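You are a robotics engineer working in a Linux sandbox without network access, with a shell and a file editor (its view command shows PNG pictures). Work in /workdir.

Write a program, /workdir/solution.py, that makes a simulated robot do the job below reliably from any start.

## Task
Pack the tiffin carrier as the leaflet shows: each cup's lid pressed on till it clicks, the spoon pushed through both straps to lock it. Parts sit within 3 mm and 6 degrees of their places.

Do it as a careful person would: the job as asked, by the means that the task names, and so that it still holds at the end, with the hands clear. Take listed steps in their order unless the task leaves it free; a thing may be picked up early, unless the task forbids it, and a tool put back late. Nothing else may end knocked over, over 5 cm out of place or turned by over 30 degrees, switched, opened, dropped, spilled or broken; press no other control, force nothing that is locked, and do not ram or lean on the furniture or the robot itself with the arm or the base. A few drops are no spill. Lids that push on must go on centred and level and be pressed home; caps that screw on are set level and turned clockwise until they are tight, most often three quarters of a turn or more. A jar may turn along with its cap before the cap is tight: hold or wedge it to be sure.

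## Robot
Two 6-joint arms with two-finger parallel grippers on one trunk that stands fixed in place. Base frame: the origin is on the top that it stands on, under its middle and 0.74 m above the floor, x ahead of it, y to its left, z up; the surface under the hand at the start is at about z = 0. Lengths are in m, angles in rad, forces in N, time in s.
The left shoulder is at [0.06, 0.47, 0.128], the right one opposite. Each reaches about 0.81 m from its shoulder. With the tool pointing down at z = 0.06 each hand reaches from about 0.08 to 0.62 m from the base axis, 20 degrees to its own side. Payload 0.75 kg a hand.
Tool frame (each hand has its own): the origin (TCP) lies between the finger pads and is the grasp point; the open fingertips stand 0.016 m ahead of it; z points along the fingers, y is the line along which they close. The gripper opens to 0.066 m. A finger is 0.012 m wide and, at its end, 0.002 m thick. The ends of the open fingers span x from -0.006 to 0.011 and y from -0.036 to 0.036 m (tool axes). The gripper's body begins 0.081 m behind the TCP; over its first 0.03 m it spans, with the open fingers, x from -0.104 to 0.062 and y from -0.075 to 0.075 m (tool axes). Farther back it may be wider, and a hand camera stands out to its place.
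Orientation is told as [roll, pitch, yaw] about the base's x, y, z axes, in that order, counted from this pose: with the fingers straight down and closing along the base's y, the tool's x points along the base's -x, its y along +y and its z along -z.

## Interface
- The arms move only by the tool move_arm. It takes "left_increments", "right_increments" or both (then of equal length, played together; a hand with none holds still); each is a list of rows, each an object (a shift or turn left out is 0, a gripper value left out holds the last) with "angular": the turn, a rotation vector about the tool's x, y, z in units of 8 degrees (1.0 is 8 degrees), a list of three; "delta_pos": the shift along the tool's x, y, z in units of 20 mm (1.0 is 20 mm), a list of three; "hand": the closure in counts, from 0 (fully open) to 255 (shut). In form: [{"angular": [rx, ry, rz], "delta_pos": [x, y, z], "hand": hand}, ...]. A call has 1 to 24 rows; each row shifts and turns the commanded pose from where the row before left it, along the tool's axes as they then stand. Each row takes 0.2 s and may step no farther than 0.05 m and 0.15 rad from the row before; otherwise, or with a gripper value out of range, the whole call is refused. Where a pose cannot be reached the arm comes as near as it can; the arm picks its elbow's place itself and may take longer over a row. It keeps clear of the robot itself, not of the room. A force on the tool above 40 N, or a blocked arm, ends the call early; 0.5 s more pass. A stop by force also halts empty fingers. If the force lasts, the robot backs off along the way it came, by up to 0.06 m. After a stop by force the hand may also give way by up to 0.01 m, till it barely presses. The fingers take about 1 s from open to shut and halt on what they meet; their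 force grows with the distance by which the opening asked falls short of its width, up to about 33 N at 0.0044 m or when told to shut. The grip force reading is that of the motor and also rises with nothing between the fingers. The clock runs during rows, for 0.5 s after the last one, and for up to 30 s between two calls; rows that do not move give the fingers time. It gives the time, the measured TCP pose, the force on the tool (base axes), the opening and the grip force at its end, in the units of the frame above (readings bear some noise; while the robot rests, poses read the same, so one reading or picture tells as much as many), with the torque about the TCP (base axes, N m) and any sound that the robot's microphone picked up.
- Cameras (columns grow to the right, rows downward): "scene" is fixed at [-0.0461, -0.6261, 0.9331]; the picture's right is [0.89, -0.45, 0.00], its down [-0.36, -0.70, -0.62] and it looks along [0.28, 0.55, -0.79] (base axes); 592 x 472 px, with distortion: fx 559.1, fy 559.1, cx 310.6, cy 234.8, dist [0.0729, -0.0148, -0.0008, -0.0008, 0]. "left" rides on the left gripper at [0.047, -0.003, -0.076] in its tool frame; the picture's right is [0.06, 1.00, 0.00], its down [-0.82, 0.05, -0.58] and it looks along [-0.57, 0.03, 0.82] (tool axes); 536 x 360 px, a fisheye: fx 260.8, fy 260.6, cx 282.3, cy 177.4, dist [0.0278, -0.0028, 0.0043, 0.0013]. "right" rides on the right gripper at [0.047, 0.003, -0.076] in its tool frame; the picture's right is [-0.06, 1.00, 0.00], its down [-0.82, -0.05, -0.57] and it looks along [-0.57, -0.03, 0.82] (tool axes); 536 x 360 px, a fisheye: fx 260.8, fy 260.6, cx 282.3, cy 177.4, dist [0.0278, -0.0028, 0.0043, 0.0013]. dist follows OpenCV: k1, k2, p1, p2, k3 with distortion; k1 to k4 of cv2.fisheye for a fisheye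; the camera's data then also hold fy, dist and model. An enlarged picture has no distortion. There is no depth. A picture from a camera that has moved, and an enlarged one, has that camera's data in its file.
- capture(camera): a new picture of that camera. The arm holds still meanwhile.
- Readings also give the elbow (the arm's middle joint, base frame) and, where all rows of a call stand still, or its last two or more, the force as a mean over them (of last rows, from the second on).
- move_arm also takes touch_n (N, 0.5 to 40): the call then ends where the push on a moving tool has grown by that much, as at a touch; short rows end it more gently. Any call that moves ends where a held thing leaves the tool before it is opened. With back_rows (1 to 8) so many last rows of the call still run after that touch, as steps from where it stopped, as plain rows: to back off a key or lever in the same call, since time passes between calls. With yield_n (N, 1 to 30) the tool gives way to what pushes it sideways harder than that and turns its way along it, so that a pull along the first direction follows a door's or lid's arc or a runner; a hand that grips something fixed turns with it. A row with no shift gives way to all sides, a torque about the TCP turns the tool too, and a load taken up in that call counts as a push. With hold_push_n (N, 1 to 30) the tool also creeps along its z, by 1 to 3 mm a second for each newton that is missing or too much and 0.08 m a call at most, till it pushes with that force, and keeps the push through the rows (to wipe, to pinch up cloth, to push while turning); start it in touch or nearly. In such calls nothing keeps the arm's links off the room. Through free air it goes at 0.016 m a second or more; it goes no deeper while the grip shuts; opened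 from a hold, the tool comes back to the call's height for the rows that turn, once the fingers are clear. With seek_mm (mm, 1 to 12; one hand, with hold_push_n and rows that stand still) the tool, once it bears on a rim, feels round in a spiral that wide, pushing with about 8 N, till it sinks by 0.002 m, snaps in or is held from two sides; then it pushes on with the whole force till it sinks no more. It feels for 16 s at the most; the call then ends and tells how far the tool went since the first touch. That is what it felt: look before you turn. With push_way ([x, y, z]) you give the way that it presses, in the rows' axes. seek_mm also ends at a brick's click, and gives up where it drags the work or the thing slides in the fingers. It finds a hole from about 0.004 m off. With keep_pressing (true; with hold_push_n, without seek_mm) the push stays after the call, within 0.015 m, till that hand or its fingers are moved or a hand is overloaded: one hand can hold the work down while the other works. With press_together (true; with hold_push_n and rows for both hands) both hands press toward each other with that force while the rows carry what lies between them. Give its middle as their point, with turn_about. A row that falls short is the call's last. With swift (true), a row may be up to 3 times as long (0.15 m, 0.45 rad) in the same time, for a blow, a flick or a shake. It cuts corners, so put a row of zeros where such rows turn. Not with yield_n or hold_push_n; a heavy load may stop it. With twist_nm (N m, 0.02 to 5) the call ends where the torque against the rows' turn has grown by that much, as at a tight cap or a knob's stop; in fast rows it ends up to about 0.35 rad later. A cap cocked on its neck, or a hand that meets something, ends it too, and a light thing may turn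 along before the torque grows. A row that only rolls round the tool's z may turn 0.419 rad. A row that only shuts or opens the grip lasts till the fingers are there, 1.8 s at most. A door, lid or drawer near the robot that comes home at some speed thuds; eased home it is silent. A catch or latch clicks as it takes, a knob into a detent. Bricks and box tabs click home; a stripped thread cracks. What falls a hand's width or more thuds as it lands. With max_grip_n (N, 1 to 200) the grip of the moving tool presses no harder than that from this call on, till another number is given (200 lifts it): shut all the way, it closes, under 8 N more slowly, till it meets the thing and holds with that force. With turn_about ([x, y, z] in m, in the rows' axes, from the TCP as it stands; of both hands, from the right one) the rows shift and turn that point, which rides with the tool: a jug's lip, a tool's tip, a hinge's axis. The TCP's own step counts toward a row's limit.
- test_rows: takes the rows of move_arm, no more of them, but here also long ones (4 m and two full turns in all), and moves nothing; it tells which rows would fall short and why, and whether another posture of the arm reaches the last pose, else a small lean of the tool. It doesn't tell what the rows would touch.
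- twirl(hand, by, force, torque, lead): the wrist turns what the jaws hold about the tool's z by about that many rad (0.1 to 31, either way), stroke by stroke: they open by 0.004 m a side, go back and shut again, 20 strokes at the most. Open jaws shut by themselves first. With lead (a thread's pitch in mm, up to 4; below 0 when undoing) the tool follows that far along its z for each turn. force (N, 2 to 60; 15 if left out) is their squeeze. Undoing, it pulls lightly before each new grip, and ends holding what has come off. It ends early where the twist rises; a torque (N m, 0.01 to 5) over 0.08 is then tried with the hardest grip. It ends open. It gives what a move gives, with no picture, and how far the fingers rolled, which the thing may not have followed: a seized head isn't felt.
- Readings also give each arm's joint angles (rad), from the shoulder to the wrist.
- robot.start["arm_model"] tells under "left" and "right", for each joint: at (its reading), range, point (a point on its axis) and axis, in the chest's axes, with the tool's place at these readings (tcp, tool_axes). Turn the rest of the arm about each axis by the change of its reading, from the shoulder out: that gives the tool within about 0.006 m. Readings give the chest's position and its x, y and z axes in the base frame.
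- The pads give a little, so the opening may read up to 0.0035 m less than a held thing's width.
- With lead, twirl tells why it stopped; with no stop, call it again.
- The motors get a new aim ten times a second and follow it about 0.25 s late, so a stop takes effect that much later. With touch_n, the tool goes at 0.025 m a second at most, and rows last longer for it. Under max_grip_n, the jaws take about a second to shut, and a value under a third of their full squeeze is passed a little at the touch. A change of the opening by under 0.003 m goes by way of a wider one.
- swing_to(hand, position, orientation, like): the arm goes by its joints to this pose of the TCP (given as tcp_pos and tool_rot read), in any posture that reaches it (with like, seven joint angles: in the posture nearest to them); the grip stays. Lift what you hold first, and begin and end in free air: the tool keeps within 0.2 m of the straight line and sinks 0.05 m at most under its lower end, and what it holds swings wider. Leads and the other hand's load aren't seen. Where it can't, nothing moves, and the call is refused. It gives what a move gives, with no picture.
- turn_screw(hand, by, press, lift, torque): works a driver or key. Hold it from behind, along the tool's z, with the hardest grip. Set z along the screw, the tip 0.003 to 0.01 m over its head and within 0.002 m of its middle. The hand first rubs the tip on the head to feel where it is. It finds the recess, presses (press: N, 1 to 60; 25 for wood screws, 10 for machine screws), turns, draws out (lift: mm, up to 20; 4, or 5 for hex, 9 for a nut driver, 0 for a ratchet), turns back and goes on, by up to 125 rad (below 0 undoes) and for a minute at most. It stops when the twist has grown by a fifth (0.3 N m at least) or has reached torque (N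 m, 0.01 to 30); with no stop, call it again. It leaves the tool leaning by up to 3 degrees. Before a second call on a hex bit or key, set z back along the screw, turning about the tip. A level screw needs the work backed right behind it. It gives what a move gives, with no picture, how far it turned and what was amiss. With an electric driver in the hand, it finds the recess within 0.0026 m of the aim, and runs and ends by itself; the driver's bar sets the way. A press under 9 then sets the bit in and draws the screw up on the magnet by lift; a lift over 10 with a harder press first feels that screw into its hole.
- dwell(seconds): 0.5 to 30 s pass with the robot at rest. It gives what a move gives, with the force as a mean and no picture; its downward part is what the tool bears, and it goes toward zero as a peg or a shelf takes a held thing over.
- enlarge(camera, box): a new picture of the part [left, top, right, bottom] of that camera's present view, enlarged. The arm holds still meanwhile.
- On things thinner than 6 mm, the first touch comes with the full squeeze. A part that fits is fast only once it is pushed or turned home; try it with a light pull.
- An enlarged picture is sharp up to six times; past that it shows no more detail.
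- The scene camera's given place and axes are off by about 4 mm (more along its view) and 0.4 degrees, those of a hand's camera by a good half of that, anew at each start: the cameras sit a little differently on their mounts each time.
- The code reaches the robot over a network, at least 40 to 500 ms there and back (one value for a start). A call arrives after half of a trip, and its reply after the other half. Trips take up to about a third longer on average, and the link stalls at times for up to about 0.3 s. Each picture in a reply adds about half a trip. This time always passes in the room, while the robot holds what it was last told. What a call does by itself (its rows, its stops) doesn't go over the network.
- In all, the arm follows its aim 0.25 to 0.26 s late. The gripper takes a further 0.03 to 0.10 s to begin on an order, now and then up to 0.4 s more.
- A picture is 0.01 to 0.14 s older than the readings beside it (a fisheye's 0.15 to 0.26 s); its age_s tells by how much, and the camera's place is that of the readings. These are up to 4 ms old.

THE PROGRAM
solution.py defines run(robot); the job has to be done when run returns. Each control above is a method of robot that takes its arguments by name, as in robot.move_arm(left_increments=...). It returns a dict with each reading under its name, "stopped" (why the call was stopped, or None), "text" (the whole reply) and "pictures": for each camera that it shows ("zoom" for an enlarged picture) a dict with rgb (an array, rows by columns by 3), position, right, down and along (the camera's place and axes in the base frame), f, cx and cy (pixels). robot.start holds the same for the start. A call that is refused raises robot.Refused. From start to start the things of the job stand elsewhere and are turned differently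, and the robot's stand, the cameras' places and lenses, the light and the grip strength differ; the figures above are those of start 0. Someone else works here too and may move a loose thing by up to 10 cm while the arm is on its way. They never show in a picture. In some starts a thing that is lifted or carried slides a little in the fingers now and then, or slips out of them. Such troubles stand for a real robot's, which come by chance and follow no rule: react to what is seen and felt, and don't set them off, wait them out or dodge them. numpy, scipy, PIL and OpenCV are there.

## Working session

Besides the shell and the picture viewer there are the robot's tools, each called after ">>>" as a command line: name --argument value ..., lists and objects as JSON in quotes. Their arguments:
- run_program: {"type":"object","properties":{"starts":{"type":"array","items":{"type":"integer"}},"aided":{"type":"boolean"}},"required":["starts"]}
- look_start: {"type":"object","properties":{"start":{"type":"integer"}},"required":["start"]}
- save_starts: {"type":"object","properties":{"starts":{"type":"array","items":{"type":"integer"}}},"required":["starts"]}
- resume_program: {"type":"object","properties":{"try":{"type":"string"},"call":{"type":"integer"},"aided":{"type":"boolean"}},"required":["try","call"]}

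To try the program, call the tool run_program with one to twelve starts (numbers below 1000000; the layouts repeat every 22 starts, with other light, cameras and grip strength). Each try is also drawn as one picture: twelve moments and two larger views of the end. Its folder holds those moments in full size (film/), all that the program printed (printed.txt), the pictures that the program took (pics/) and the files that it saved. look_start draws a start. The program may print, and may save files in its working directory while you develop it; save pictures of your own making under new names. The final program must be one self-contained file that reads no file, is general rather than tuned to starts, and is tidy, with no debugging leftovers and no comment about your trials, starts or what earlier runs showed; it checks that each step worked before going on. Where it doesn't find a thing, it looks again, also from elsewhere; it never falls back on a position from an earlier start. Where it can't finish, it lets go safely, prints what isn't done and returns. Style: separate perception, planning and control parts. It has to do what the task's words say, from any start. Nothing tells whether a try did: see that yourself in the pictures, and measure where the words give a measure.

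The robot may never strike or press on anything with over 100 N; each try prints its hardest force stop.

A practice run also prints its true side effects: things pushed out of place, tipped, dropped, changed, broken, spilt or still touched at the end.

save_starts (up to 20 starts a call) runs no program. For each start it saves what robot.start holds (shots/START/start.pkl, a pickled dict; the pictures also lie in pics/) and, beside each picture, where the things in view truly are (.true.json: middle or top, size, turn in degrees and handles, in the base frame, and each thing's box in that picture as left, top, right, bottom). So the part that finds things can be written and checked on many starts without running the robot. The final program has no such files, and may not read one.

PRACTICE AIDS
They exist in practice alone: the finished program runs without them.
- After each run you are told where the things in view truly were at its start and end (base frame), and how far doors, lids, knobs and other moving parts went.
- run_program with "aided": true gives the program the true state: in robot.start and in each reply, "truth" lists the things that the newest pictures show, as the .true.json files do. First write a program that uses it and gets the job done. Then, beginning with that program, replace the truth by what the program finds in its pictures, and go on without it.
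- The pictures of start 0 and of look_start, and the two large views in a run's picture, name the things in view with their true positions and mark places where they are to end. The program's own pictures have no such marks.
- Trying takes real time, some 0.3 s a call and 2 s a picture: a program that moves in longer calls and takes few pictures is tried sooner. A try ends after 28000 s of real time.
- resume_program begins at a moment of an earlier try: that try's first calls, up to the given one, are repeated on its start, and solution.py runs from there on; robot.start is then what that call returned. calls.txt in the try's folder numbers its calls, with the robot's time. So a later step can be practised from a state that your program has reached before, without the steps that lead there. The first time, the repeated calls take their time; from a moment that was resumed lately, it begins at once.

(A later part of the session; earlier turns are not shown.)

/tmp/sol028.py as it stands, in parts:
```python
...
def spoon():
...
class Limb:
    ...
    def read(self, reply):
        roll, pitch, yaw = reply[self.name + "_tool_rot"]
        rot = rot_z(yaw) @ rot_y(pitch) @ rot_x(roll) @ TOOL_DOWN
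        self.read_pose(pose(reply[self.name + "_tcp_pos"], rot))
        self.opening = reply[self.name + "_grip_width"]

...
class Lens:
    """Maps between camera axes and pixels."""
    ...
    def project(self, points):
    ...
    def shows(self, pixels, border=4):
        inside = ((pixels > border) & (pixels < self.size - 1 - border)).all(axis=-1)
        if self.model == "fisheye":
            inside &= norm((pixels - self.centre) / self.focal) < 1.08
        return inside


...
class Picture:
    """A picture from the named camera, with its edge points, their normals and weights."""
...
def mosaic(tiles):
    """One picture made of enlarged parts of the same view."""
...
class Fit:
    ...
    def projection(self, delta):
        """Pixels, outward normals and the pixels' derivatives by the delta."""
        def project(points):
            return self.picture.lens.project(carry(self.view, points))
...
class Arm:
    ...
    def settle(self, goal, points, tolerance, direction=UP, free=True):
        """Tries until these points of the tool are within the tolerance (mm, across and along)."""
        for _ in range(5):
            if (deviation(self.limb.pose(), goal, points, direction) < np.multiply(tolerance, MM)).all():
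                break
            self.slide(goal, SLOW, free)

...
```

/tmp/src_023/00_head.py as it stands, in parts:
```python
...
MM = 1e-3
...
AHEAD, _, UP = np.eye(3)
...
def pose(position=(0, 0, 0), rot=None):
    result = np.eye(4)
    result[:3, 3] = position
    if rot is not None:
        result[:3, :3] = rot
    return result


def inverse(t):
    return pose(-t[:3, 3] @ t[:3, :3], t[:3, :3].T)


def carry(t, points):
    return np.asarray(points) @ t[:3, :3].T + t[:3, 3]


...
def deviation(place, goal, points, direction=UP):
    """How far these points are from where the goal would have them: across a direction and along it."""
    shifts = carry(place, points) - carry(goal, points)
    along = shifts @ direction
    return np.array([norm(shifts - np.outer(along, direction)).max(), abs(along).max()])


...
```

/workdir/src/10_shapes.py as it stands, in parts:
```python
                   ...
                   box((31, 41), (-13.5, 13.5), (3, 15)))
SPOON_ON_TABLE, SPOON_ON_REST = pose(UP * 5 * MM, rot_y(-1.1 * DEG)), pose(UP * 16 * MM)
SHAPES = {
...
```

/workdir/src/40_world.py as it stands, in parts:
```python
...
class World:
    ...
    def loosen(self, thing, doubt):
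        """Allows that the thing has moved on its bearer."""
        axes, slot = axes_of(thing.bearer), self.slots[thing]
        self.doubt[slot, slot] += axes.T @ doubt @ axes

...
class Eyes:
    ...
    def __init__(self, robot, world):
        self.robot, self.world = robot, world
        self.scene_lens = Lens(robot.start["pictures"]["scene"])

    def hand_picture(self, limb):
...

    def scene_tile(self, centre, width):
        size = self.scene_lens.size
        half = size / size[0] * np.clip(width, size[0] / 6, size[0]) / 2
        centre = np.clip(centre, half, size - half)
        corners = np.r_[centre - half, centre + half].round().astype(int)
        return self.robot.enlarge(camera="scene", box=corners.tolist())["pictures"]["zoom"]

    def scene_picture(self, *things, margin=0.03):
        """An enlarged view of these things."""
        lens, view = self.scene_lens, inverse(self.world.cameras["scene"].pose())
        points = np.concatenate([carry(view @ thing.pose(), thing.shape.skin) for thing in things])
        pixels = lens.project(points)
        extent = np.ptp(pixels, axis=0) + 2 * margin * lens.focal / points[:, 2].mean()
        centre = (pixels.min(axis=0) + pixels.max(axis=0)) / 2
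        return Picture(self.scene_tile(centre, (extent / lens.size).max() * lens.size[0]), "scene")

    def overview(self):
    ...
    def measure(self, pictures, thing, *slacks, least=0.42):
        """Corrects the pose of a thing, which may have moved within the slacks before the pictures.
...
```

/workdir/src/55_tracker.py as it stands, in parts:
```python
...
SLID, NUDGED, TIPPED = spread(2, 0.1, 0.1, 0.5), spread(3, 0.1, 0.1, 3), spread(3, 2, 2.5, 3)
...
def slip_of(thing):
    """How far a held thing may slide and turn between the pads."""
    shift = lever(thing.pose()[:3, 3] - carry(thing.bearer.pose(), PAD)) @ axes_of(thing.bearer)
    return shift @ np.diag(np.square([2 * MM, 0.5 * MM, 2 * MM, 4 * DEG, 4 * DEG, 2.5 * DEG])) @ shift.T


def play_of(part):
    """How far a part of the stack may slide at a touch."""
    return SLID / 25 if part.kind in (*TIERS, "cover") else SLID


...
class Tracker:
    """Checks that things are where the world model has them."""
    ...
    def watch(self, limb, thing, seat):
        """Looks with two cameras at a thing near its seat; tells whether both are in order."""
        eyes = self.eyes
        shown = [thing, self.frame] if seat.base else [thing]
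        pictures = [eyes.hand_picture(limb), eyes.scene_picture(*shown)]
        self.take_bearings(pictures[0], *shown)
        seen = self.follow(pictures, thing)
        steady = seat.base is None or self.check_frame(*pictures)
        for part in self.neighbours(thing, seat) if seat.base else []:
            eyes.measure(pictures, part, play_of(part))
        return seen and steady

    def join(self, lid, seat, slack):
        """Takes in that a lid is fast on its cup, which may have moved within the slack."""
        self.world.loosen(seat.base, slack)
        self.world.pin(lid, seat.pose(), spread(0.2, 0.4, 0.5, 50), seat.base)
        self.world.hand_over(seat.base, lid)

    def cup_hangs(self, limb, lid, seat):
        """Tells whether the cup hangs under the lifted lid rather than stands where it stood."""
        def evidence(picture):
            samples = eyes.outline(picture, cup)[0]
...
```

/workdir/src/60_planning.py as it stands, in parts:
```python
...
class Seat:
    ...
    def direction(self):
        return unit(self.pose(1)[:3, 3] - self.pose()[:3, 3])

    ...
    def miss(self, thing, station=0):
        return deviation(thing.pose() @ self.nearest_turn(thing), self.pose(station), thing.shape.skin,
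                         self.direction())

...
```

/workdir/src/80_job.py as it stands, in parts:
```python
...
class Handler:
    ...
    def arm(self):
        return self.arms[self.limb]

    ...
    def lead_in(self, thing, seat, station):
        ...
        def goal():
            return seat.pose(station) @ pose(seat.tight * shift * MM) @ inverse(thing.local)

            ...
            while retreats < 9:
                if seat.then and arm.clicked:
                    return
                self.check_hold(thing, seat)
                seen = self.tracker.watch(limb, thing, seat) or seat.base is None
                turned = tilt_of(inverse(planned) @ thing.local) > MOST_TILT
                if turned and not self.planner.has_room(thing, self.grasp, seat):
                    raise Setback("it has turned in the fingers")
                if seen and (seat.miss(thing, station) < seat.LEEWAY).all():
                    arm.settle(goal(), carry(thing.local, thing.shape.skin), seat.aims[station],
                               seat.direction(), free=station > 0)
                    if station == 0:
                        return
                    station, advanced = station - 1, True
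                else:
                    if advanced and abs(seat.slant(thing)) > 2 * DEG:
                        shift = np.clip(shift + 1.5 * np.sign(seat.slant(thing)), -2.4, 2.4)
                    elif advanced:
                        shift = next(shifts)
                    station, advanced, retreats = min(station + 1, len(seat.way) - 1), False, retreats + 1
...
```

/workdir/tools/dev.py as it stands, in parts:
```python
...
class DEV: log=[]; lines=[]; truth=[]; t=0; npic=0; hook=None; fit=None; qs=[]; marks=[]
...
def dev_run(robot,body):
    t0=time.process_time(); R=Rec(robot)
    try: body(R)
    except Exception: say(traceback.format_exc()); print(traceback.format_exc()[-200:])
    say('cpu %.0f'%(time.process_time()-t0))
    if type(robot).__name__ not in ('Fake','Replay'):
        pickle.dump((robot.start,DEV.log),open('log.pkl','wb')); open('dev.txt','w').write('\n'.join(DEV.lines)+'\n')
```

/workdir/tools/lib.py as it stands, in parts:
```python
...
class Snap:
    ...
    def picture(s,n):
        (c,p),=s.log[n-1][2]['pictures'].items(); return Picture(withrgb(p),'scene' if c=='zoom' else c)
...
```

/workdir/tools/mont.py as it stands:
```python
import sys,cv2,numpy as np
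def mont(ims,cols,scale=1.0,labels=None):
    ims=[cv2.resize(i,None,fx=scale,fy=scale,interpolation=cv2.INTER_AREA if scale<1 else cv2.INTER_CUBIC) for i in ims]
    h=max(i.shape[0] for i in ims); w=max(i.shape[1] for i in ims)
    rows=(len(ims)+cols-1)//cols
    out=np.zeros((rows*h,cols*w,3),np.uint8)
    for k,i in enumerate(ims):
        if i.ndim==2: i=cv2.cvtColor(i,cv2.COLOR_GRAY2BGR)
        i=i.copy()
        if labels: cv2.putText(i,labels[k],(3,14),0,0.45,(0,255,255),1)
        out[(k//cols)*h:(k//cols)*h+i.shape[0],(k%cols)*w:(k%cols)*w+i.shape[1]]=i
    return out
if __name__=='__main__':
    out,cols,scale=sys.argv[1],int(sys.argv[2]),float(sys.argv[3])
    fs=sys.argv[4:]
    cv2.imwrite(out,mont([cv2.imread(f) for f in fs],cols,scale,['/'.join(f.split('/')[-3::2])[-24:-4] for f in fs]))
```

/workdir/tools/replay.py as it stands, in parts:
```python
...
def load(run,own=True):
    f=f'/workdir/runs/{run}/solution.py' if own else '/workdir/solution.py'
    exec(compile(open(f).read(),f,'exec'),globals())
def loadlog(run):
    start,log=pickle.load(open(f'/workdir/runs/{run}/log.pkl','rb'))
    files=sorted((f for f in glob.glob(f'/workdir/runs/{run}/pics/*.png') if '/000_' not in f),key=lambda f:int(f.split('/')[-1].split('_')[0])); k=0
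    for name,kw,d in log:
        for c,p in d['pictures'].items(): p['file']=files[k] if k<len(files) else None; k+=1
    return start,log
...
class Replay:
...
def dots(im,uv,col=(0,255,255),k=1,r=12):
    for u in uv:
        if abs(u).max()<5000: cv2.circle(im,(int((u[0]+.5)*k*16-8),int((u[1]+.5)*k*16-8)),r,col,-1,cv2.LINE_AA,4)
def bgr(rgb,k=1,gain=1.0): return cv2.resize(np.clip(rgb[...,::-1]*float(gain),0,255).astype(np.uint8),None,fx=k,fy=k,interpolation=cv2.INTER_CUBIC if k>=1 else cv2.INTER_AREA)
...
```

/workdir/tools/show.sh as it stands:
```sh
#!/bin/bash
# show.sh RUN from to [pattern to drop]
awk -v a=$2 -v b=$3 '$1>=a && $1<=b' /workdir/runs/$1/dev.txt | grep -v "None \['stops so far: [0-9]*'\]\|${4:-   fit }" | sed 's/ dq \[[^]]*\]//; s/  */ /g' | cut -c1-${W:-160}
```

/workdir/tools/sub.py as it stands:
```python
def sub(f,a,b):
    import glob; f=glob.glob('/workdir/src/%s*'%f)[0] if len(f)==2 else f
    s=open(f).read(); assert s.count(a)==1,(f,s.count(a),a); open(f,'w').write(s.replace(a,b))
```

View /tmp/a.png

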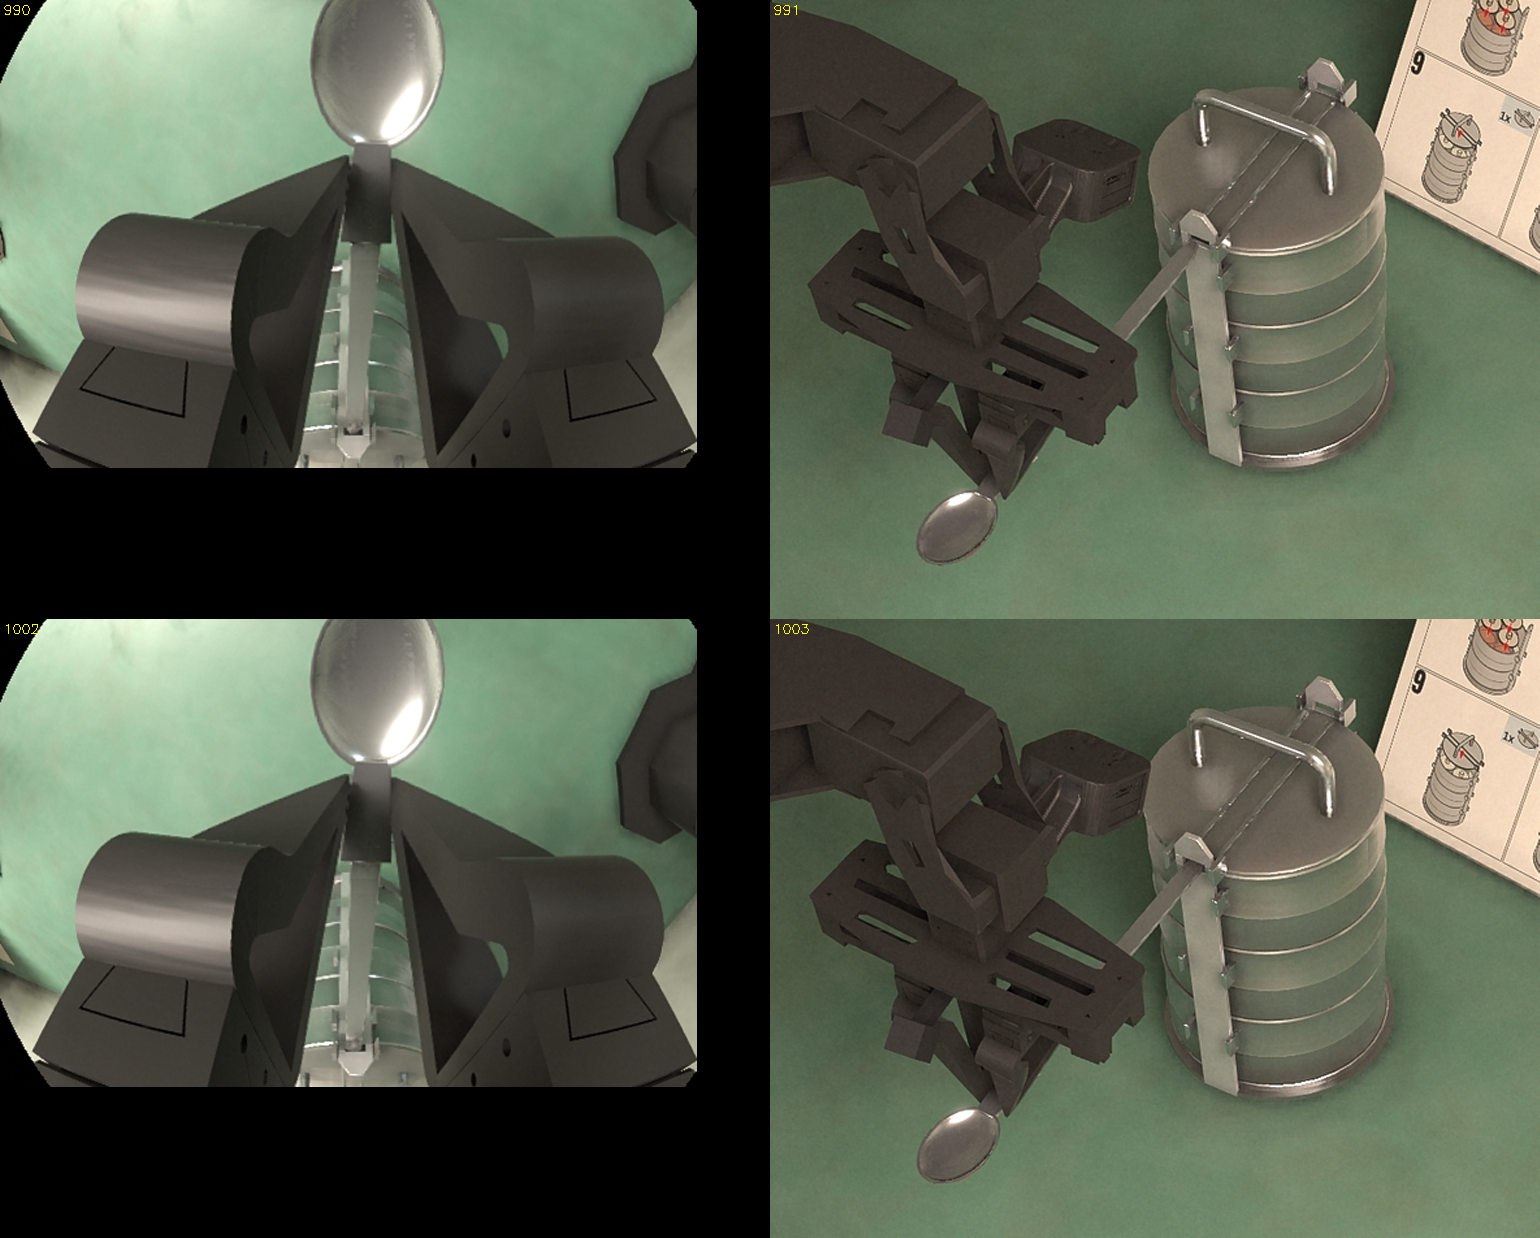

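```bash
cd /workdir; sed -n '985,995p' runs/032_start176/calls.txt; cat > solution.py <<'E'
import pickle
def run(robot):
    out=[]
    for cam,box in (('left',[227,300,317,360]),('left',[182,240,362,360]),('left',[137,180,407,360])):
        r=robot.enlarge(camera=cam,box=box); out.append(r['pictures']['zoom'])
        print({k:v for k,v in out[-1].items() if k!='rgb'})
    r=robot.capture(camera='left'); out.append(r['pictures']['left']); print({k:v for k,v in out[-1].items() if k!='rgb'})
    pickle.dump(out,open('z.pkl','wb'))
E
sed -n 135,269p src/30_vision.py
```

```text
985 1650.0 s enlarge
986 1653.8 s move_arm
987 1654.1 s capture
988 1654.7 s enlarge
989 1657.7 s move_arm
990 1658.1 s capture
991 1658.6 s enlarge
992 1661.1 s move_arm
993 1663.0 s move_arm
994 1663.3 s capture
995 1663.9 s enlarge
                    self.grid[k, max(0, v):height + min(0, v), max(0, u):width + min(0, u)]
        return total / len(offsets)


# ======================================================================================
# Perception: fitting outlines
# ======================================================================================

def placed(samples, place):
    samples = samples @ place[:3, :3].T
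    samples[:, 0] += place[:3, 3]
    return samples


def unscreened(samples, picture, camera, screens):
    """The samples that the picture shows past the screens: shapes with their poses and margins."""
    samples = samples[picture.lens.shows(picture.lens.project(carry(inverse(camera), samples[:, 0])))]
    for screen, where, margin in screens:
        if len(samples):
            back = inverse(where)
            samples = samples[~screen.hides(carry(back, camera[:3, 3]), carry(back, samples[:, 0]), margin)]
    return samples


def visible_outline(shape, place, picture, camera, screens):
    """The edge samples of a placed shape that the picture shows, and their share of its outline."""
    eye = carry(inverse(place), camera[:3, 3])
    pixel = max(norm(eye - shape.centre), 0.05) / picture.lens.focal[0]
    samples = shape.outline(eye, np.clip(4 * pixel, 2 * MM, 5 * MM), pixel < 0.65 * MM)
    shown = unscreened(placed(samples, place), picture, camera, screens)
    return shown, len(shown) / max(1, len(samples))


class Fit:
    """Finds the delta, about an origin, that lays edge samples onto a picture's edges.

    `quality` is the share of samples that met an edge. `rows @ delta = values` is what
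    the picture says, scaled to unit noise; only so many samples count as independent.
    """

    INDEPENDENT = 20

    def __init__(self, picture, camera, samples, origin, doubt):
        self.picture, self.view = picture, inverse(camera)
        self.samples, self.origin = samples, origin
        self.doubt = doubt + spread(0.05, 0.05, 0.02, 0.02)
        self.pixel = np.median(norm(samples[:, 0] - camera[:3, 3])) / picture.lens.focal[0]
        self.tolerance = np.hypot(0.6, 0.25 * MM / self.pixel)
        self.delta = np.zeros(6)
        self.search()
        self.refine()

    def projection(self, delta):
        """Pixels, outward normals and the pixels' derivatives by the delta."""
        def project(points):
            return self.picture.lens.project(carry(self.view, points))
        rot = rot_of(delta[3:])
        arms = (self.samples[:, 0] - self.origin) @ rot.T
        points = self.origin + delta[:3] + arms
        pixels = project(points)
        by_shift = np.stack([project(points + e * 1e-6) - pixels for e in np.eye(3)], axis=2) / 1e-6
        tangents = np.einsum("nij,nj->ni", by_shift, self.samples[:, 1] @ rot.T)
        outward = np.einsum("nij,nj->ni", by_shift, self.samples[:, 2:].sum(axis=1) @ rot.T)
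        normals = unit(tangents[:, ::-1] * [1, -1])
        normals *= np.where((normals * outward).sum(axis=1) < 0, -1, 1)[:, None]
        return pixels, normals, np.concatenate([by_shift, np.cross(arms[:, None], by_shift)], axis=2)

    def search(self):
        """Tries deltas drawn from the doubt, narrowing down on ever finer edge maps."""
        random = np.random.default_rng(0)
        root = np.linalg.cholesky(self.doubt)
        some = random.permutation(len(self.samples))[:220]
        pixels, normals, slopes = (a[some] for a in self.projection(self.delta))
        across = np.einsum("ni,nij->nj", normals, slopes) @ root
        powers, axes = np.linalg.eigh(across.T @ across / len(across))
        reach = np.sqrt(np.maximum(powers, 1e-9))
        if reach[-1] < 0.7 * self.tolerance:
            return
        root = root @ axes
        low = np.maximum(pixels.min(axis=0) - 6 * reach[-1] - 12, -12)
        high = np.minimum(pixels.max(axis=0) + 6 * reach[-1] + 12, self.picture.lens.size + 12)
        finest = 1.5 * self.tolerance
        cell, best = max(finest, reach[-1] / 4), np.zeros(6)
        trials = np.r_[[best], 1.4 * random.normal(size=(1500, 6))]
        for _ in range(8):
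            edges = EdgeMap(self.picture.spots, self.picture.normals, self.picture.weights, low, high, cell)
            for width in (1.0, 0.5):
                moved = pixels + ((trials - best) @ (slopes @ root).reshape(-1, 6).T).reshape(len(trials), -1, 2)
                scores = edges.support(moved, normals).mean(axis=1) - 0.004 * (trials ** 2).sum(axis=1)
                elite = trials[np.argsort(-scores)[:24]]
                steps = random.normal(size=(480, 6)) * np.minimum(0.6, width * cell / reach)
                trials = np.r_[elite, np.repeat(elite, 20, axis=0) + steps]
            best = trials[0]
            self.delta = root @ best
            if cell <= finest:
                break
            cell = max(finest, cell / 1.7)
            pixels, normals, slopes = (a[some] for a in self.projection(self.delta))

    def offsets(self, pixels, normals, window):
        """The distance along each normal to the nearest edge of like direction, or inf."""
        picture = self.picture
        gaps, found = picture.tree.query(pixels, k=8, distance_upper_bound=window + 0.7)
        found = np.minimum(found, len(picture.spots) - 1)
        alike = abs(np.einsum("nkj,nj->nk", picture.normals[found], normals)) > 0.92
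        costs = np.where(alike, gaps + 2 * self.tolerance * (1 - picture.weights[found]), np.inf)
        chosen = found[np.arange(len(found)), costs.argmin(axis=1)]
        along = ((picture.spots[chosen] - pixels) * normals).sum(axis=1)
        return np.where(np.isfinite(costs.min(axis=1)), along, np.inf), picture.weights[chosen]

    def refine(self):
        """Robust least squares, with the outline's apparent swelling as a seventh unknown."""
        prior = np.zeros((7, 7))
        prior[:6, :6] = np.linalg.inv(self.doubt)
        prior[6, 6] = (0.5 * self.tolerance) ** -2
        state = np.r_[self.delta, 0]
        for window in np.array([4, 3, 3, 2.5, 2.5]) * self.tolerance:
            pixels, normals, slopes = self.projection(state[:6])
            offsets, strengths = self.offsets(pixels + normals * state[6], normals, window)
            met = np.isfinite(offsets)
            design = np.c_[np.einsum("ni,nij->nj", normals, slopes), np.ones(len(met))][met]
            weights = strengths[met] / (self.tolerance ** 2 + offsets[met] ** 2) / (1 + met.sum() / self.INDEPENDENT)
            information = design.T @ (design * weights[:, None])
            pull = design.T @ (weights * offsets[met]) + information @ state
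            state = np.linalg.solve(information + prior, pull)
        self.delta = state[:6]
        self.hits = (abs(offsets) < 1.6 * self.tolerance) * np.minimum(1, 1.5 * strengths)
        self.quality = self.hits.mean()
        coupling = information[:6, 6] / (information[6, 6] + prior[6, 6])
        powers, axes = np.linalg.eigh(information[:6, :6] - np.outer(coupling, information[6, :6]))
        roots = np.sqrt(np.maximum(powers, 1e-3))
        self.rows = axes.T * roots[:, None]
        self.values = axes.T @ (pull[:6] - coupling * pull[6]) / roots
```

>>> resume_program --try "032_start176" --call 991 --aided true

```text
start 176: the program ran to its end; ended at 1661 s after 4 calls; force stops 0; side effects: tf spoon is still touched; picture: runs/033_start176/film.png
truly, at the start (base frame, m): tiffin frame middle [0.367, 0.162, 0.102], turned -167.0 degrees; rice tier middle [0.141, 0.313, 0.031], turned -17.0 degrees; empty tier middle [0.326, 0.339, 0.031], turned -1.0 degrees; pickle cup middle [0.153, 0.007, 0.016], turned 91.0 degrees; pickle cup middle [0.082, -0.138, 0.016], turned -6.0 degrees; pickle cup middle [0.146, 0.118, 0.016], turned 99.0 degrees; empty tier middle [0.541, 0.535, 0.031], turned -83.0 degrees; chutney cup middle [0.437, 0.024, 0.016], turned -26.0 degrees; chutney cup middle [0.344, -0.158, 0.016], turned 4.0 degrees; chutney cup middle [0.408, -0.066, 0.016], turned -105.0 degrees; tiffin cover middle [0.317, 0.519, 0.025], turned -70.0 degrees; locking spoon middle [0.5, -0.152, 0.013], turned -90.0 degrees; cup lid middle [0.101, -0.257, 0.01], turned -63.0 degrees; cup lid middle [0.19, -0.112, 0.01], turned 3.0 degrees; cup lid middle [0.6, -0.248, 0.01], turned 70.0 degrees; cup lid middle [0.238,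 0.009, 0.01], turned -177.0 degrees
truly, at the end (base frame, m): tiffin frame middle [0.367, 0.162, 0.102], turned -166.0 degrees; rice tier middle [0.367, 0.162, 0.036], turned -167.0 degrees; empty tier middle [0.367, 0.161, 0.092], turned 14.0 degrees; empty tier middle [0.367, 0.161, 0.148], turned -166.0 degrees; tiffin cover middle [0.367, 0.162, 0.198], turned -167.0 degrees; locking spoon middle [0.181, 0.117, 0.185], turned -166.0 degrees; cooker tank middle [0.37, -0.74, 0.057], turned -90.0 degrees; priming dish middle [0.367, -0.937, 0.015], turned -90.0 degrees; parts board middle [0.33, -1.025, 0.008], turned -90.0 degrees; cooker leg middle [0.22, -0.526, 0.106], turned -101.0 degrees
{'position': array([0.0818, 0.0906, 0.2793]), 'right': array([-0.2863,  0.9569,  0.0495]), 'down': array([0.8106, 0.2144, 0.545 ]), 'along': array([ 0.5108,  0.1962, -0.837 ]), 'f': 1296.4, 'cx': 330.4, 'cy': -605.7, 'age_s': 0.187}
{'position': array([0.0818, 0.0906, 0.2793]), 'right': array([-0.2863,  0.9569,  0.0494]), 'down': array([0.8106, 0.2144, 0.545 ]), 'along': array([ 0.5108,  0.1961, -0.837 ]), 'f': 626.2, 'cx': 301.4, 'cy': -83.4, 'age_s': 0.192}
{'position': array([0.0818, 0.0906, 0.2794]), 'right': array([-0.2863,  0.9568,  0.0494]), 'down': array([0.8106, 0.2145, 0.5449]), 'along': array([ 0.5108,  0.1961, -0.837 ]), 'f': 392.7, 'cx': 292.9, 'cy': 81.5, 'age_s': 0.163}
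{'position': array([0.0818, 0.0906, 0.2794]), 'right': array([-0.2864,  0.9568,  0.0493]), 'down': array([0.8106, 0.2146, 0.5449]), 'along': array([ 0.5108,  0.1961, -0.8371]), 'f': 260.8, 'cx': 282.3, 'cy': 177.4, 'fy': 260.6, 'dist': array([ 0.0278, -0.0028,  0.0043,  0.0013]), 'model': 'fisheye', 'age_s': 0.177}
```

```bash
cd /workdir; ls -la --time-style=full-iso runs/033_start176 solution.py | head; python3 - <<'E'
import pickle,cv2,sys
sys.path.insert(0,'tools')
from mont import mont
z=pickle.load(open('runs/033_start176/z.pkl','rb'))
cv2.imwrite('/tmp/a.png',mont([p['rgb'][...,::-1].copy() for p in z[:3]],3,1,list('abc')))
E
```

```text
-rw-r--r-- 1 agent agent  446 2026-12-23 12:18:54.522703970 +0000 solution.py

runs/033_start176:
total 4380
drwxr-xr-x   4 agent agent    4096 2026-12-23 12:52:00.362787730 +0000 .
drwxr-xr-x 159 agent agent    4096 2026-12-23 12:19:52.570706419 +0000 ..
-rw-r--r--   1 agent agent   20687 1970-01-01 00:00:00.000000000 +0000 calls.txt
drwxr-xr-x   2 agent agent    4096 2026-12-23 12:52:00.350787729 +0000 film
-rw-r--r--   1 agent agent 1264827 1970-01-01 00:00:00.000000000 +0000 film.png
drwxr-xr-x   2 agent agent    4096 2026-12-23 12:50:54.829673891 +0000 pics
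```

View /tmp/a.png

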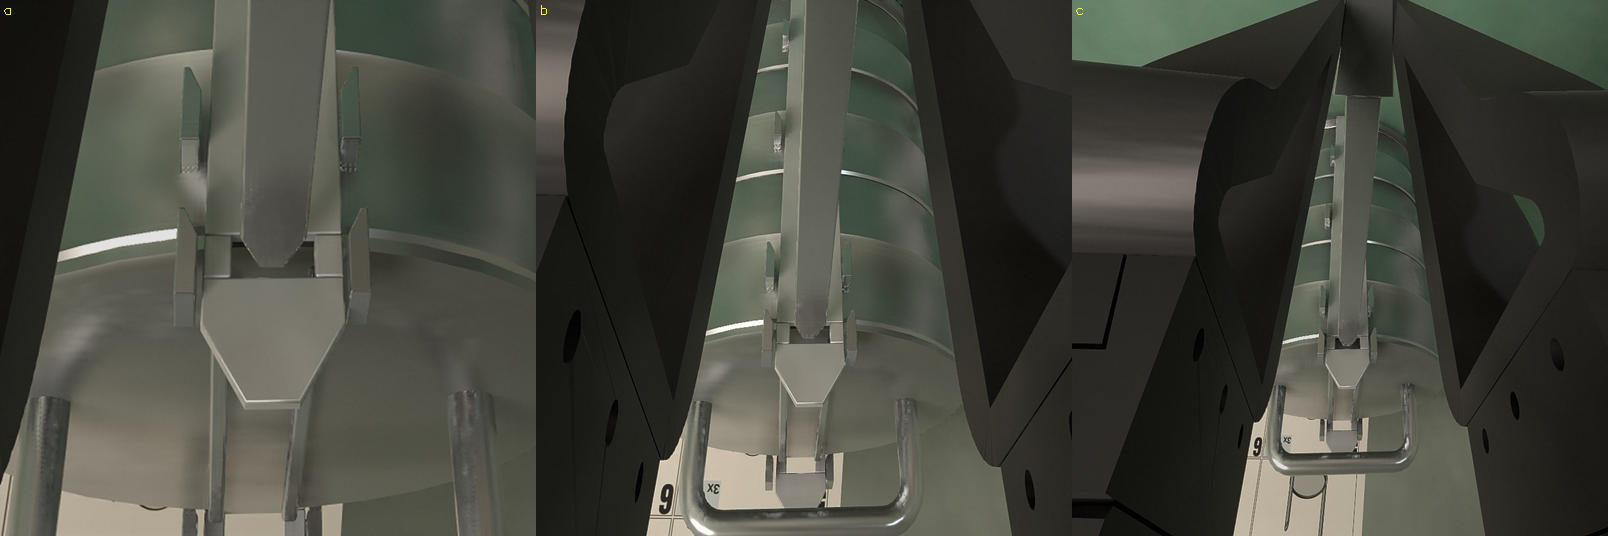

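```bash
cd /workdir; grep -n "scene_lens\|scene_tile" src/*.py tools/*.py | head; python3 - <<'E'
import sys; sys.path.insert(0,'tools')
from sub import sub
sub('40','''        self.scene_lens = Lens(robot.start["pictures"]["scene"])
''','''        self.lenses = {name: Lens(data) for name, data in robot.start["pictures"].items()}
''')
sub('40','''    def scene_tile(self, centre, width):
        size = self.scene_lens.size
''','''    def tile(self, camera, centre, width):
        size = self.lenses[camera].size
''')
sub('40','''self.robot.enlarge(camera="scene", box''','''self.robot.enlarge(camera=camera, box''')
sub('40','''lens, view = self.scene_lens, inverse''','''lens, view = self.lenses["scene"], inverse''')
sub('40','''        return Picture(self.scene_tile(centre, (extent / lens.size).max() * lens.size[0]), "scene")
''','''        return Picture(self.tile("scene", centre, (extent / lens.size).max() * lens.size[0]), "scene")

    def close_ups(self, limb, point):
        """Views of a point from a hand and from the scene camera, enlarged as far as they stay sharp."""
        spots = {name: self.lenses[name].project(carry(inverse(self.world.cameras[name].pose()), point))
                 for name in (limb.name, "scene")}
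        return [Picture(self.tile(name, spot, 0), name) for name, spot in spots.items()
                if self.lenses[name].shows(spot, border=-10)]
''')
sub('40','''        size = self.scene_lens.size
        return Picture(mosaic([self.scene_tile(size''','''        size = self.lenses["scene"].size
        return Picture(mosaic([self.tile("scene", size''')
sub('55','''            eyes.measure(pictures, part, play_of(part))
        return seen and steady
''','''            eyes.measure(pictures, part, play_of(part))
        if seat.base and thing.kind == "spoon" and thing.bearer is limb:
            self.sight_tip(thing)
        return seen and steady

    def sight_tip(self, spoon):
        """The slots leave the spoon's tip little room, so close-ups have the last word on where it is."""
        pictures = self.eyes.close_ups(spoon.bearer, carry(spoon.pose(), SPOON_TIP))
        self.eyes.measure(pictures, self.frame, SLID)
        self.world.loosen(spoon, slip_of(spoon) / 25)
        self.eyes.measure(pictures, spoon, slip_of(spoon) / 4)
''')
sub('10','''SPOON_ON_TABLE, SPOON_ON_REST =''','''SPOON_TIP = -119 * MM * AHEAD
SPOON_ON_TABLE, SPOON_ON_REST =''')
sub('80','''                if seen and (seat.miss(thing, station) < seat.LEEWAY).all():
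                    arm.settle(goal(), carry(thing.local, thing.shape.skin), seat.aims[station],
                               seat.direction(), free=station > 0)
''','''                skin = carry(thing.local, thing.shape.skin)
                if seen and (deviation(limb.pose(), goal(), skin, seat.direction()) < seat.LEEWAY).all():
                    arm.settle(goal(), skin, seat.aims[station], seat.direction(), free=station > 0)
''')
E
cat > exp/res.py <<'E'
import glob,os
RUN,CALL='032_start176',991
class Mixed:
    def __init__(s,robot):
        s.robot=robot; s.Refused=robot.Refused; s.i=0
        s.start,s.log=pickle.load(open(f'/workdir/runs/{RUN}/log.pkl','rb'))
        files=sorted((f for f in glob.glob(f'/workdir/runs/{RUN}/pics/*.png') if '/000_' not in f),key=lambda f:int(f.split('/')[-1].split('_')[0])); k=0
        for name,kw,d in s.log:
            for c,p in d['pictures'].items(): p['file']=files[k] if k<len(files) else None; k+=1
    def __getattr__(s,name):
        def f(**kw):
            if s.i>=CALL: return getattr(s.robot,name)(**kw)
            n,k,d=s.log[s.i]; assert n==name,('diverged',s.i); s.i+=1
            return dict(d,pictures={c:dict(p,rgb=cv2.imread(p['file'])[...,::-1].copy()) for c,p in d['pictures'].items()})
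        return f
body=run
def run(robot):
    m=Mixed(robot); f=Tracker.sight_tip
    Tracker.sight_tip=lambda s,sp: f(s,sp) if m.i>=CALL else None
    dev_run(m,body)
E
bash tools/build.sh exp/res.py; grep -n "def deviation" -A8 src/00_head.py
```

```text
src/40_world.py:150:        self.scene_lens = Lens(robot.start["pictures"]["scene"])
src/40_world.py:159:    def scene_tile(self, centre, width):
src/40_world.py:160:        size = self.scene_lens.size
src/40_world.py:168:        lens, view = self.scene_lens, inverse(self.world.cameras["scene"].pose())
src/40_world.py:173:        return Picture(self.scene_tile(centre, (extent / lens.size).max() * lens.size[0]), "scene")
src/40_world.py:176:        size = self.scene_lens.size
src/40_world.py:177:        return Picture(mosaic([self.scene_tile(size * [u, v], 0.37 * size[0])
2433 solution.py
132:def deviation(place, goal, points, direction=UP):
133-    """How far these points are from where the goal would have them: across a direction and along it."""
134-    shifts = carry(place, points) - carry(goal, points)
135-    along = shifts @ direction
136-    return np.array([norm(shifts - np.outer(along, direction)).max(), abs(along).max()])
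137-
138-
139-def spread(across, height, tilt, turn):
140-    """Covariance of a delta from its standard deviations in mm and degrees."""
```

>>> resume_program --try "032_start176" --call 991 --aided true

```text
start 176: the program ran to its end; ended at 1747 s after 50 calls; force stops 0; side effects: none; picture: runs/034_start176/film.png
truly, at the start (base frame, m): tiffin frame middle [0.367, 0.162, 0.102], turned -167.0 degrees; rice tier middle [0.141, 0.313, 0.031], turned -17.0 degrees; empty tier middle [0.326, 0.339, 0.031], turned -1.0 degrees; pickle cup middle [0.153, 0.007, 0.016], turned 91.0 degrees; pickle cup middle [0.082, -0.138, 0.016], turned -6.0 degrees; pickle cup middle [0.146, 0.118, 0.016], turned 99.0 degrees; empty tier middle [0.541, 0.535, 0.031], turned -83.0 degrees; chutney cup middle [0.437, 0.024, 0.016], turned -26.0 degrees; chutney cup middle [0.344, -0.158, 0.016], turned 4.0 degrees; chutney cup middle [0.408, -0.066, 0.016], turned -105.0 degrees; tiffin cover middle [0.317, 0.519, 0.025], turned -70.0 degrees; locking spoon middle [0.5, -0.152, 0.013], turned -90.0 degrees; cup lid middle [0.101, -0.257, 0.01], turned -63.0 degrees; cup lid middle [0.19, -0.112, 0.01], turned 3.0 degrees; cup lid middle [0.6, -0.248, 0.01], turned 70.0 degrees; cup lid middle [0.238, 0.009, 0.01], turned -177.0 degrees
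truly, at the end (base frame, m): tiffin frame middle [0.367, 0.162, 0.102], turned -166.0 degrees; rice tier middle [0.367, 0.162, 0.036], turned -167.0 degrees; empty tier middle [0.367, 0.161, 0.092], turned 14.0 degrees; empty tier middle [0.367, 0.161, 0.148], turned -166.0 degrees; tiffin cover middle [0.367, 0.162, 0.198], turned -167.0 degrees; locking spoon middle [0.339, 0.156, 0.182], turned -166.0 degrees; cooker tank middle [0.37, -0.74, 0.057], turned -90.0 degrees; priming dish middle [0.367, -0.937, 0.015], turned -90.0 degrees; parts board middle [0.33, -1.025, 0.008], turned -90.0 degrees; cooker leg middle [0.22, -0.526, 0.106], turned -101.0 degrees
```

```bash
cd /workdir; W=170 bash tools/show.sh 034_start176 991 1045 'see cover\|see empty\|see lid\|see chut\|see rice' | head -100
```

```text
991 1658 see spoon True n 275 79 q l87/l90/s89/s89 sur 16 1 [-0.3 0.1 -0.7] [-0.8 0.6 0.1] err [ 5. -1.7 -0.4] yaw -0.0 tilt 1.6/1
991 1658 see frame True n 187 945 q l72/l75/s73/s74 sur 0 0 [ 0. -0. -0.] [-0. -0. -0.] err [ 5.5 -2.5 0.2] yaw -0.4 tilt 0.1/0
993 1658 see frame True n 549 1643 q l77/l76/s72/s73 sur 0 0 [ 0. 0. -0.] [-0. 0. 0.1] err [ 5.5 -2.5 0.2] yaw -0.3 tilt 0.1/0
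993 1658 see spoon True n 103 91 q l98/l97/s97/s98 sur 1 3 [ 0.1 -0.1 1.1] [ 0. -0.8 -0.1] err [ 5.1 -2.7 -0.4] yaw -0.2 tilt 1.0/1
993 1658 AT spoon True [163.6 0.1 1. ] [ 0.7 -0. 0.2] tip [-72.9 0.2 186.2]
994 1692 mv l [129 101 198] miss [-0. 0.4 0.2] F [-1.2, 5.0, -5.4]
995 1694 mv l [138 103 198] miss [-0.1 0.1 0.4] F [-0.2, -0.1, -2.0]
997 1694 see spoon True n 268 116 q l84/l87/s90/s89 sur 14 1 [-0.2 0.2 -1.4] [0.1 1.1 0.2] err [ 5.1 -1.7 -0.1] yaw 0.1 tilt 1.6/2
997 1694 see frame True n 185 971 q l70/l69/s74/s74 sur 0 0 [ 0. -0. -0.] [-0. 0. -0.] err [ 5.5 -2.4 0.2] yaw -0.4 tilt 0.1/0
999 1694 see frame True n 539 1567 q l76/l76/s71/s73 sur 3 0 [ 0. 0.1 -0. ] [-0. -0. 0.] err [ 5.5 -2.3 0.2] yaw -0.4 tilt 0.1/0
999 1694 see spoon True n 96 77 q l99/l99/s100/s99 sur 1 2 [-0.1 -0. 0.1] [-0.3 -0.2 0. ] err [ 5. -1.8 -0.8] yaw 0.1 tilt 1.5/2
999 1694 AT spoon True [153.4 -0.1 -0.3] [-0. -0.8 0.4] tip [-62.7 0.9 183.2]
1000 1699 mv l [155 107 198] miss [-0.7 0.1 0.6] F [-0.6, -1.2, -1.2]
1002 1699 see spoon True n 244 116 q l89/l90/s86/s84 sur 1 1 [ 0.3 -0.1 -0.2] [ 0.1 0. -0.1] err [ 5.4 -2.3 0. ] yaw 0.7 tilt 0.8/2
1002 1699 see frame True n 191 975 q l68/l70/s73/s73 sur 0 0 [ 0. -0. -0.] [ 0. -0. 0.] err [ 5.6 -2.3 0.2] yaw -0.3 tilt 0.1/0
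1004 1699 see frame True n 565 1343 q l80/l78/s71/s70 sur 1 0 [ 0. 0. -0.] [-0. -0. 0.] err [ 5.6 -2.2 0.2] yaw -0.3 tilt 0.2/0
1004 1699 see spoon True n 72 72 q l100/l97/s86/s86 sur 0 2 [-0.1 -0.1 -0. ] [-0.2 -0.1 -0.1] err [ 4.3 -2.4 0. ] yaw 0.6 tilt 0.9/2
1004 1699 AT spoon True [135.6 -0.4 0.8] [ 0.3 -0.1 -0.1] tip [-44.9 0.3 185.6]
1005 1705 mv l [200 117 198] miss [ 0.1 -0.7 0.6] F [2.6, -4.8, 2.1]
1007 1705 see spoon True n 220 134 q l83/l88/s88/s94 sur 6 6 [ 1.4 0.4 -1.4] [ 0.1 -0.3 -0.1] err [ 6.4 -2.1 -0.8] yaw 0.4 tilt 0.4/2
1007 1705 see frame True n 235 1239 q l72/l75/s76/s77 sur 1 0 [-0. -0. 0.] [-0. -0. -0.] err [ 5.6 -2.2 0.2] yaw -0.3 tilt 0.2/0
1009 1705 see frame True n 461 782 q l88/l88/s74/s75 sur 2 1 [-0. 0. 0.] [-0. -0. -0.] err [ 5.6 -2.2 0.2] yaw -0.3 tilt 0.2/0
1009 1705 see spoon True n 76 q s100/s97 sur 3 [-0.1 0.2 -0.4] [0.7 0.5 0.2] err [ 6.2 -1.9 -1.2] yaw 0.6 tilt 1.1/2
1009 1705 AT spoon True [88.4 0.4 -0.9] [-0.9 -0.1 -0.1] tip [ 2.2 -0.6 183.4]
1010 1711 mv l [243 129 198] miss [ 0.6 0.6 -0.4] F [-1.2, 5.5, -5.8]
1012 1711 see spoon True n 223 106 q l86/l89/s75/s76 sur 6 1 [-0.4 -0.3 0.1] [-0.4 0.1 -0.3] err [ 5.2 -1.6 -0.7] yaw 0.4 tilt 1.0/1
1012 1711 see frame True n 228 1209 q l74/l73/s76/s76 sur 0 0 [-0. -0. 0.] [-0. 0. 0.] err [ 5.6 -2.2 0.2] yaw -0.3 tilt 0.2/0
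1014 1711 see frame True n 332 578 q l84/l84/s68/s75 sur 2 9 [-0.1 -0.2 -0. ] [ 0. -0. 0.] err [ 5.5 -2.4 0.2] yaw -0.3 tilt 0.1/0
1014 1711 see spoon True n 103 q l100/l97 sur 0 [0. 0.1 0.4] [ 0.3 -0.3 0.1] err [ 5. -1.8 -0.2] yaw 0.5 tilt 0.6/1
1014 1711 AT spoon True [45.1 -0.8 0.6] [ 0. 0.1 -0.2] tip [ 45.6 0.3 184.7]
1015 1716 mv l [256 132 198] miss [-0.9 0.6 0.4] F [-0.9, 1.7, -2.6]
1017 1716 see spoon True n 238 104 q l80/l78/s77/s82 sur 1 4 [ 0.4 -0. -0.3] [-0.6 0.1 -0.1] err [ 6.3 -2.6 -0.6] yaw 0.5 tilt 1.2/2
1017 1716 see frame True n 256 1276 q l67/l68/s74/s74 sur 0 0 [ 0. -0. -0.] [ 0. 0. -0.] err [ 5.5 -2.4 0.2] yaw -0.3 tilt 0.1/0
1019 1716 see frame True n 287 518 q l79/l81/s70/s79 sur 1 5 [-0.1 -0.1 -0. ] [ 0. -0. 0.] err [ 5.4 -2.5 0.2] yaw -0.3 tilt 0.1/0
1019 1716 see spoon True n 102 q l100/l99 sur 1 [-0.1 0.1 -0. ] [0.1 0.1 0.1] err [ 5.1 -2.5 -0.6] yaw -0.4 tilt 1.2/2
1019 1716 AT spoon True [30.4 -0.8 0.4] [ 0.5 -0.3 -0.2] tip [ 60.3 0.4 183.6]
1020 1722 mv l [267 133 197] miss [ 0.8 -0.1 -0.1] F [0.8, -0.2, -1.7]
1022 1722 see spoon True n 234 99 q l72/l87/s83/s82 sur 7 1 [ 0.1 -0. -0.2] [-0.4 0.3 0. ] err [ 5.2 -2.9 0.1] yaw -0.3 tilt 1.0/2
1022 1722 see frame True n 260 1246 q l74/l75/s75/s75 sur 0 0 [-0. -0. 0.] [-0. 0. 0.] err [ 5.4 -2.5 0.2] yaw -0.3 tilt 0.1/0
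1024 1722 see frame True n 243 416 q l83/l82/s75/s77 sur 1 0 [-0. 0. -0.] [-0. -0. -0.] err [ 5.4 -2.5 0.2] yaw -0.3 tilt 0.1/0
1024 1722 see spoon True n 88 q l97/l98 sur 1 [-0.1 0. -0.6] [-0.2 0.5 0.1] err [ 6.1 -2.9 -1.5] yaw 0.7 tilt 1.5/2
1024 1722 AT spoon True [19.3 0.2 -0.4] [ 0.4 -0.7 -0. ] tip [ 71.4 -0.2 181.9]
1025 1726 mv l [278 137 197] miss [-0.1 0.6 0.2] F [-2.1, 4.8, -5.8]
1027 1726 see spoon True n 221 89 q l80/l85/s81/s83 sur 2 0 [-0. -0.1 -0. ] [-0.2 0. -0. ] err [ 6.1 -2.3 -0.8] yaw 0.6 tilt 1.0/2
1027 1726 see frame True n 369 1221 q l70/l70/s74/s73 sur 0 0 [ 0. -0. -0.] [-0. 0. -0.] err [ 5.4 -2.5 0.2] yaw -0.3 tilt 0.1/0
1029 1726 see frame True n 213 317 q l80/l83/s76/s75 sur 2 0 [-0. 0. -0.] [-0. -0. -0.] err [ 5.3 -2.6 0.2] yaw -0.3 tilt 0.1/0
1029 1726 see spoon True n 82 q l99/l96 sur 1 [-0. 0.2 0.3] [ 0.3 -0.2 0.1] err [ 6. -2.1 -0.5] yaw 0.7 tilt 0.7/2
1029 1726 AT spoon True [ 7.8 -0.8 0.8] [ 0.2 0. -0. ] tip [ 82.9 0.8 184.5]
1030 1731 mv l [286 138 198] miss [0.1 0. 0.7] F [0.7, -0.6, -1.6]
1032 1731 see spoon True n 215 86 q l87/l90/s83/s79 sur 3 1 [ 0.1 -0.1 -0.1] [-0.3 0.4 -0.1] err [ 6. -2.5 0.3] yaw -0.2 tilt 1.1/2
1032 1731 see frame True n 383 1130 q l67/l65/s76/s76 sur 0 0 [ 0. 0. -0.] [-0. -0. -0.] err [ 5.3 -2.5 0.2] yaw -0.3 tilt 0.1/0
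1034 1731 see frame True n 191 268 q l80/l81/s84/s84 sur 0 0 [-0. 0. 0.] [-0. -0. 0.] err [ 5.3 -2.6 0.2] yaw -0.3 tilt 0.1/0
1034 1731 see spoon True n 70 q l97/l100 sur 0 [-0. -0. 0.1] [ 0. -0.1 0. ] err [ 6. -2.6 0.5] yaw -0.2 tilt 1.0/2
1034 1731 AT spoon True [-0.3 -0.4 0.9] [ 0.2 -0.3 0.1] tip [ 91. 0.7 183.8]
1035 1735 grip 28.0 -> 28.3 0.0
1036 1738 mv l [287 138 243] miss [ 0.6 -0. -0.2] F [0.7, 0.2, -1.6]
1038 1738 see spoon True n 132 179 q l76/l79/s85/s87 sur 1 1 [-0.2 -0.7 -0.6] [ 0. -1.1 -0.2] err [ 5.8 -3.3 0.9] yaw -0.3 tilt 0.6/1
1038 1738 see frame True n 644 1511 q l72/l73/s74/s74 sur 0 0 [0.1 0. 0. ] [-0. 0. -0.] err [ 5.3 -2.7 0.2] yaw -0.3 tilt 0.1/0
1038 1738 AT spoon True [-0. 0.1 0.2] [ 0.4 0.8 -0. ] tip [ 90.7 -0.1 185.3]
1039 1741 mv l [286 139 254] miss [-0.6 0.6 1. ] F [-6.3, 10.9, -9.3]
1041 1747 mv l [301 470 311] miss [ 0.7 -0.3 0.9] F [1.2, -1.7, -0.6]
1041 1747 cpu 133
```

```bash
cd /workdir; export OMP_NUM_THREADS=1 OPENBLAS_NUM_THREADS=1; ls runs/034_start176/pics | head -5; cat > exp/r25.py <<'E'
exec(open('/workdir/tools/replay.py').read())
load('034_start176')
start,log=loadlog('032_start176')
_,log2=pickle.load(open('/workdir/runs/034_start176/log.pkl','rb'))
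files=sorted((f for f in glob.glob('/workdir/runs/034_start176/pics/*.png') if '/000_' not in f),key=lambda f:int(f.split('/')[-1].split('_')[0]))
ps=[p for n,k,d in log2[991:] for p in d['pictures'].values()]
print(len(ps),len(files))
for p,f in zip(ps,files[-len(ps):]): p['file']=f
R=Replay('032_start176'); R.log=log2[991:]; R.stop=10
ims=[];labels=[];size=700;keep=[]
def hook(picture,anchor,fit):
    n=len(DEV.log)
    if getattr(anchor,'kind','-')=='spoon' and n in (991,993,999):
        px=fit.projection(fit.delta)[0]; c=(px.min(0)+px.max(0))/2; h=np.ptp(px,axis=0).max()*.58; k=size/2/h
        im=cv2.warpAffine(picture.rgb,np.c_[np.eye(2)*k,size/2-c*k],(size,size),flags=cv2.INTER_CUBIC); im=bgr(im,1,min(3,220/np.percentile(im,97)))
        q=(px-c)*k+size/2; dots(im,q[fit.hits>0],(0,255,255),1,16); dots(im,q[fit.hits==0],(255,0,255),1,16); ims.append(im); labels.append('%d q%.2f'%(n,fit.quality))
DEV.hook=hook
pickle.dump=lambda *a: None
import os; os.chdir('/tmp')
try: run(R)
except Halt: pass
cv2.imwrite('/workdir/v/a.png',mont(ims,3,1,labels))
E
time python3 exp/r25.py
```

```text
1058_zoom.json
1058_zoom.png
1059_zoom.json
1059_zoom.png
1060_zoom.json
36 37
real	1m57.447s
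user	1m56.995s
sys	0m0.431s
```

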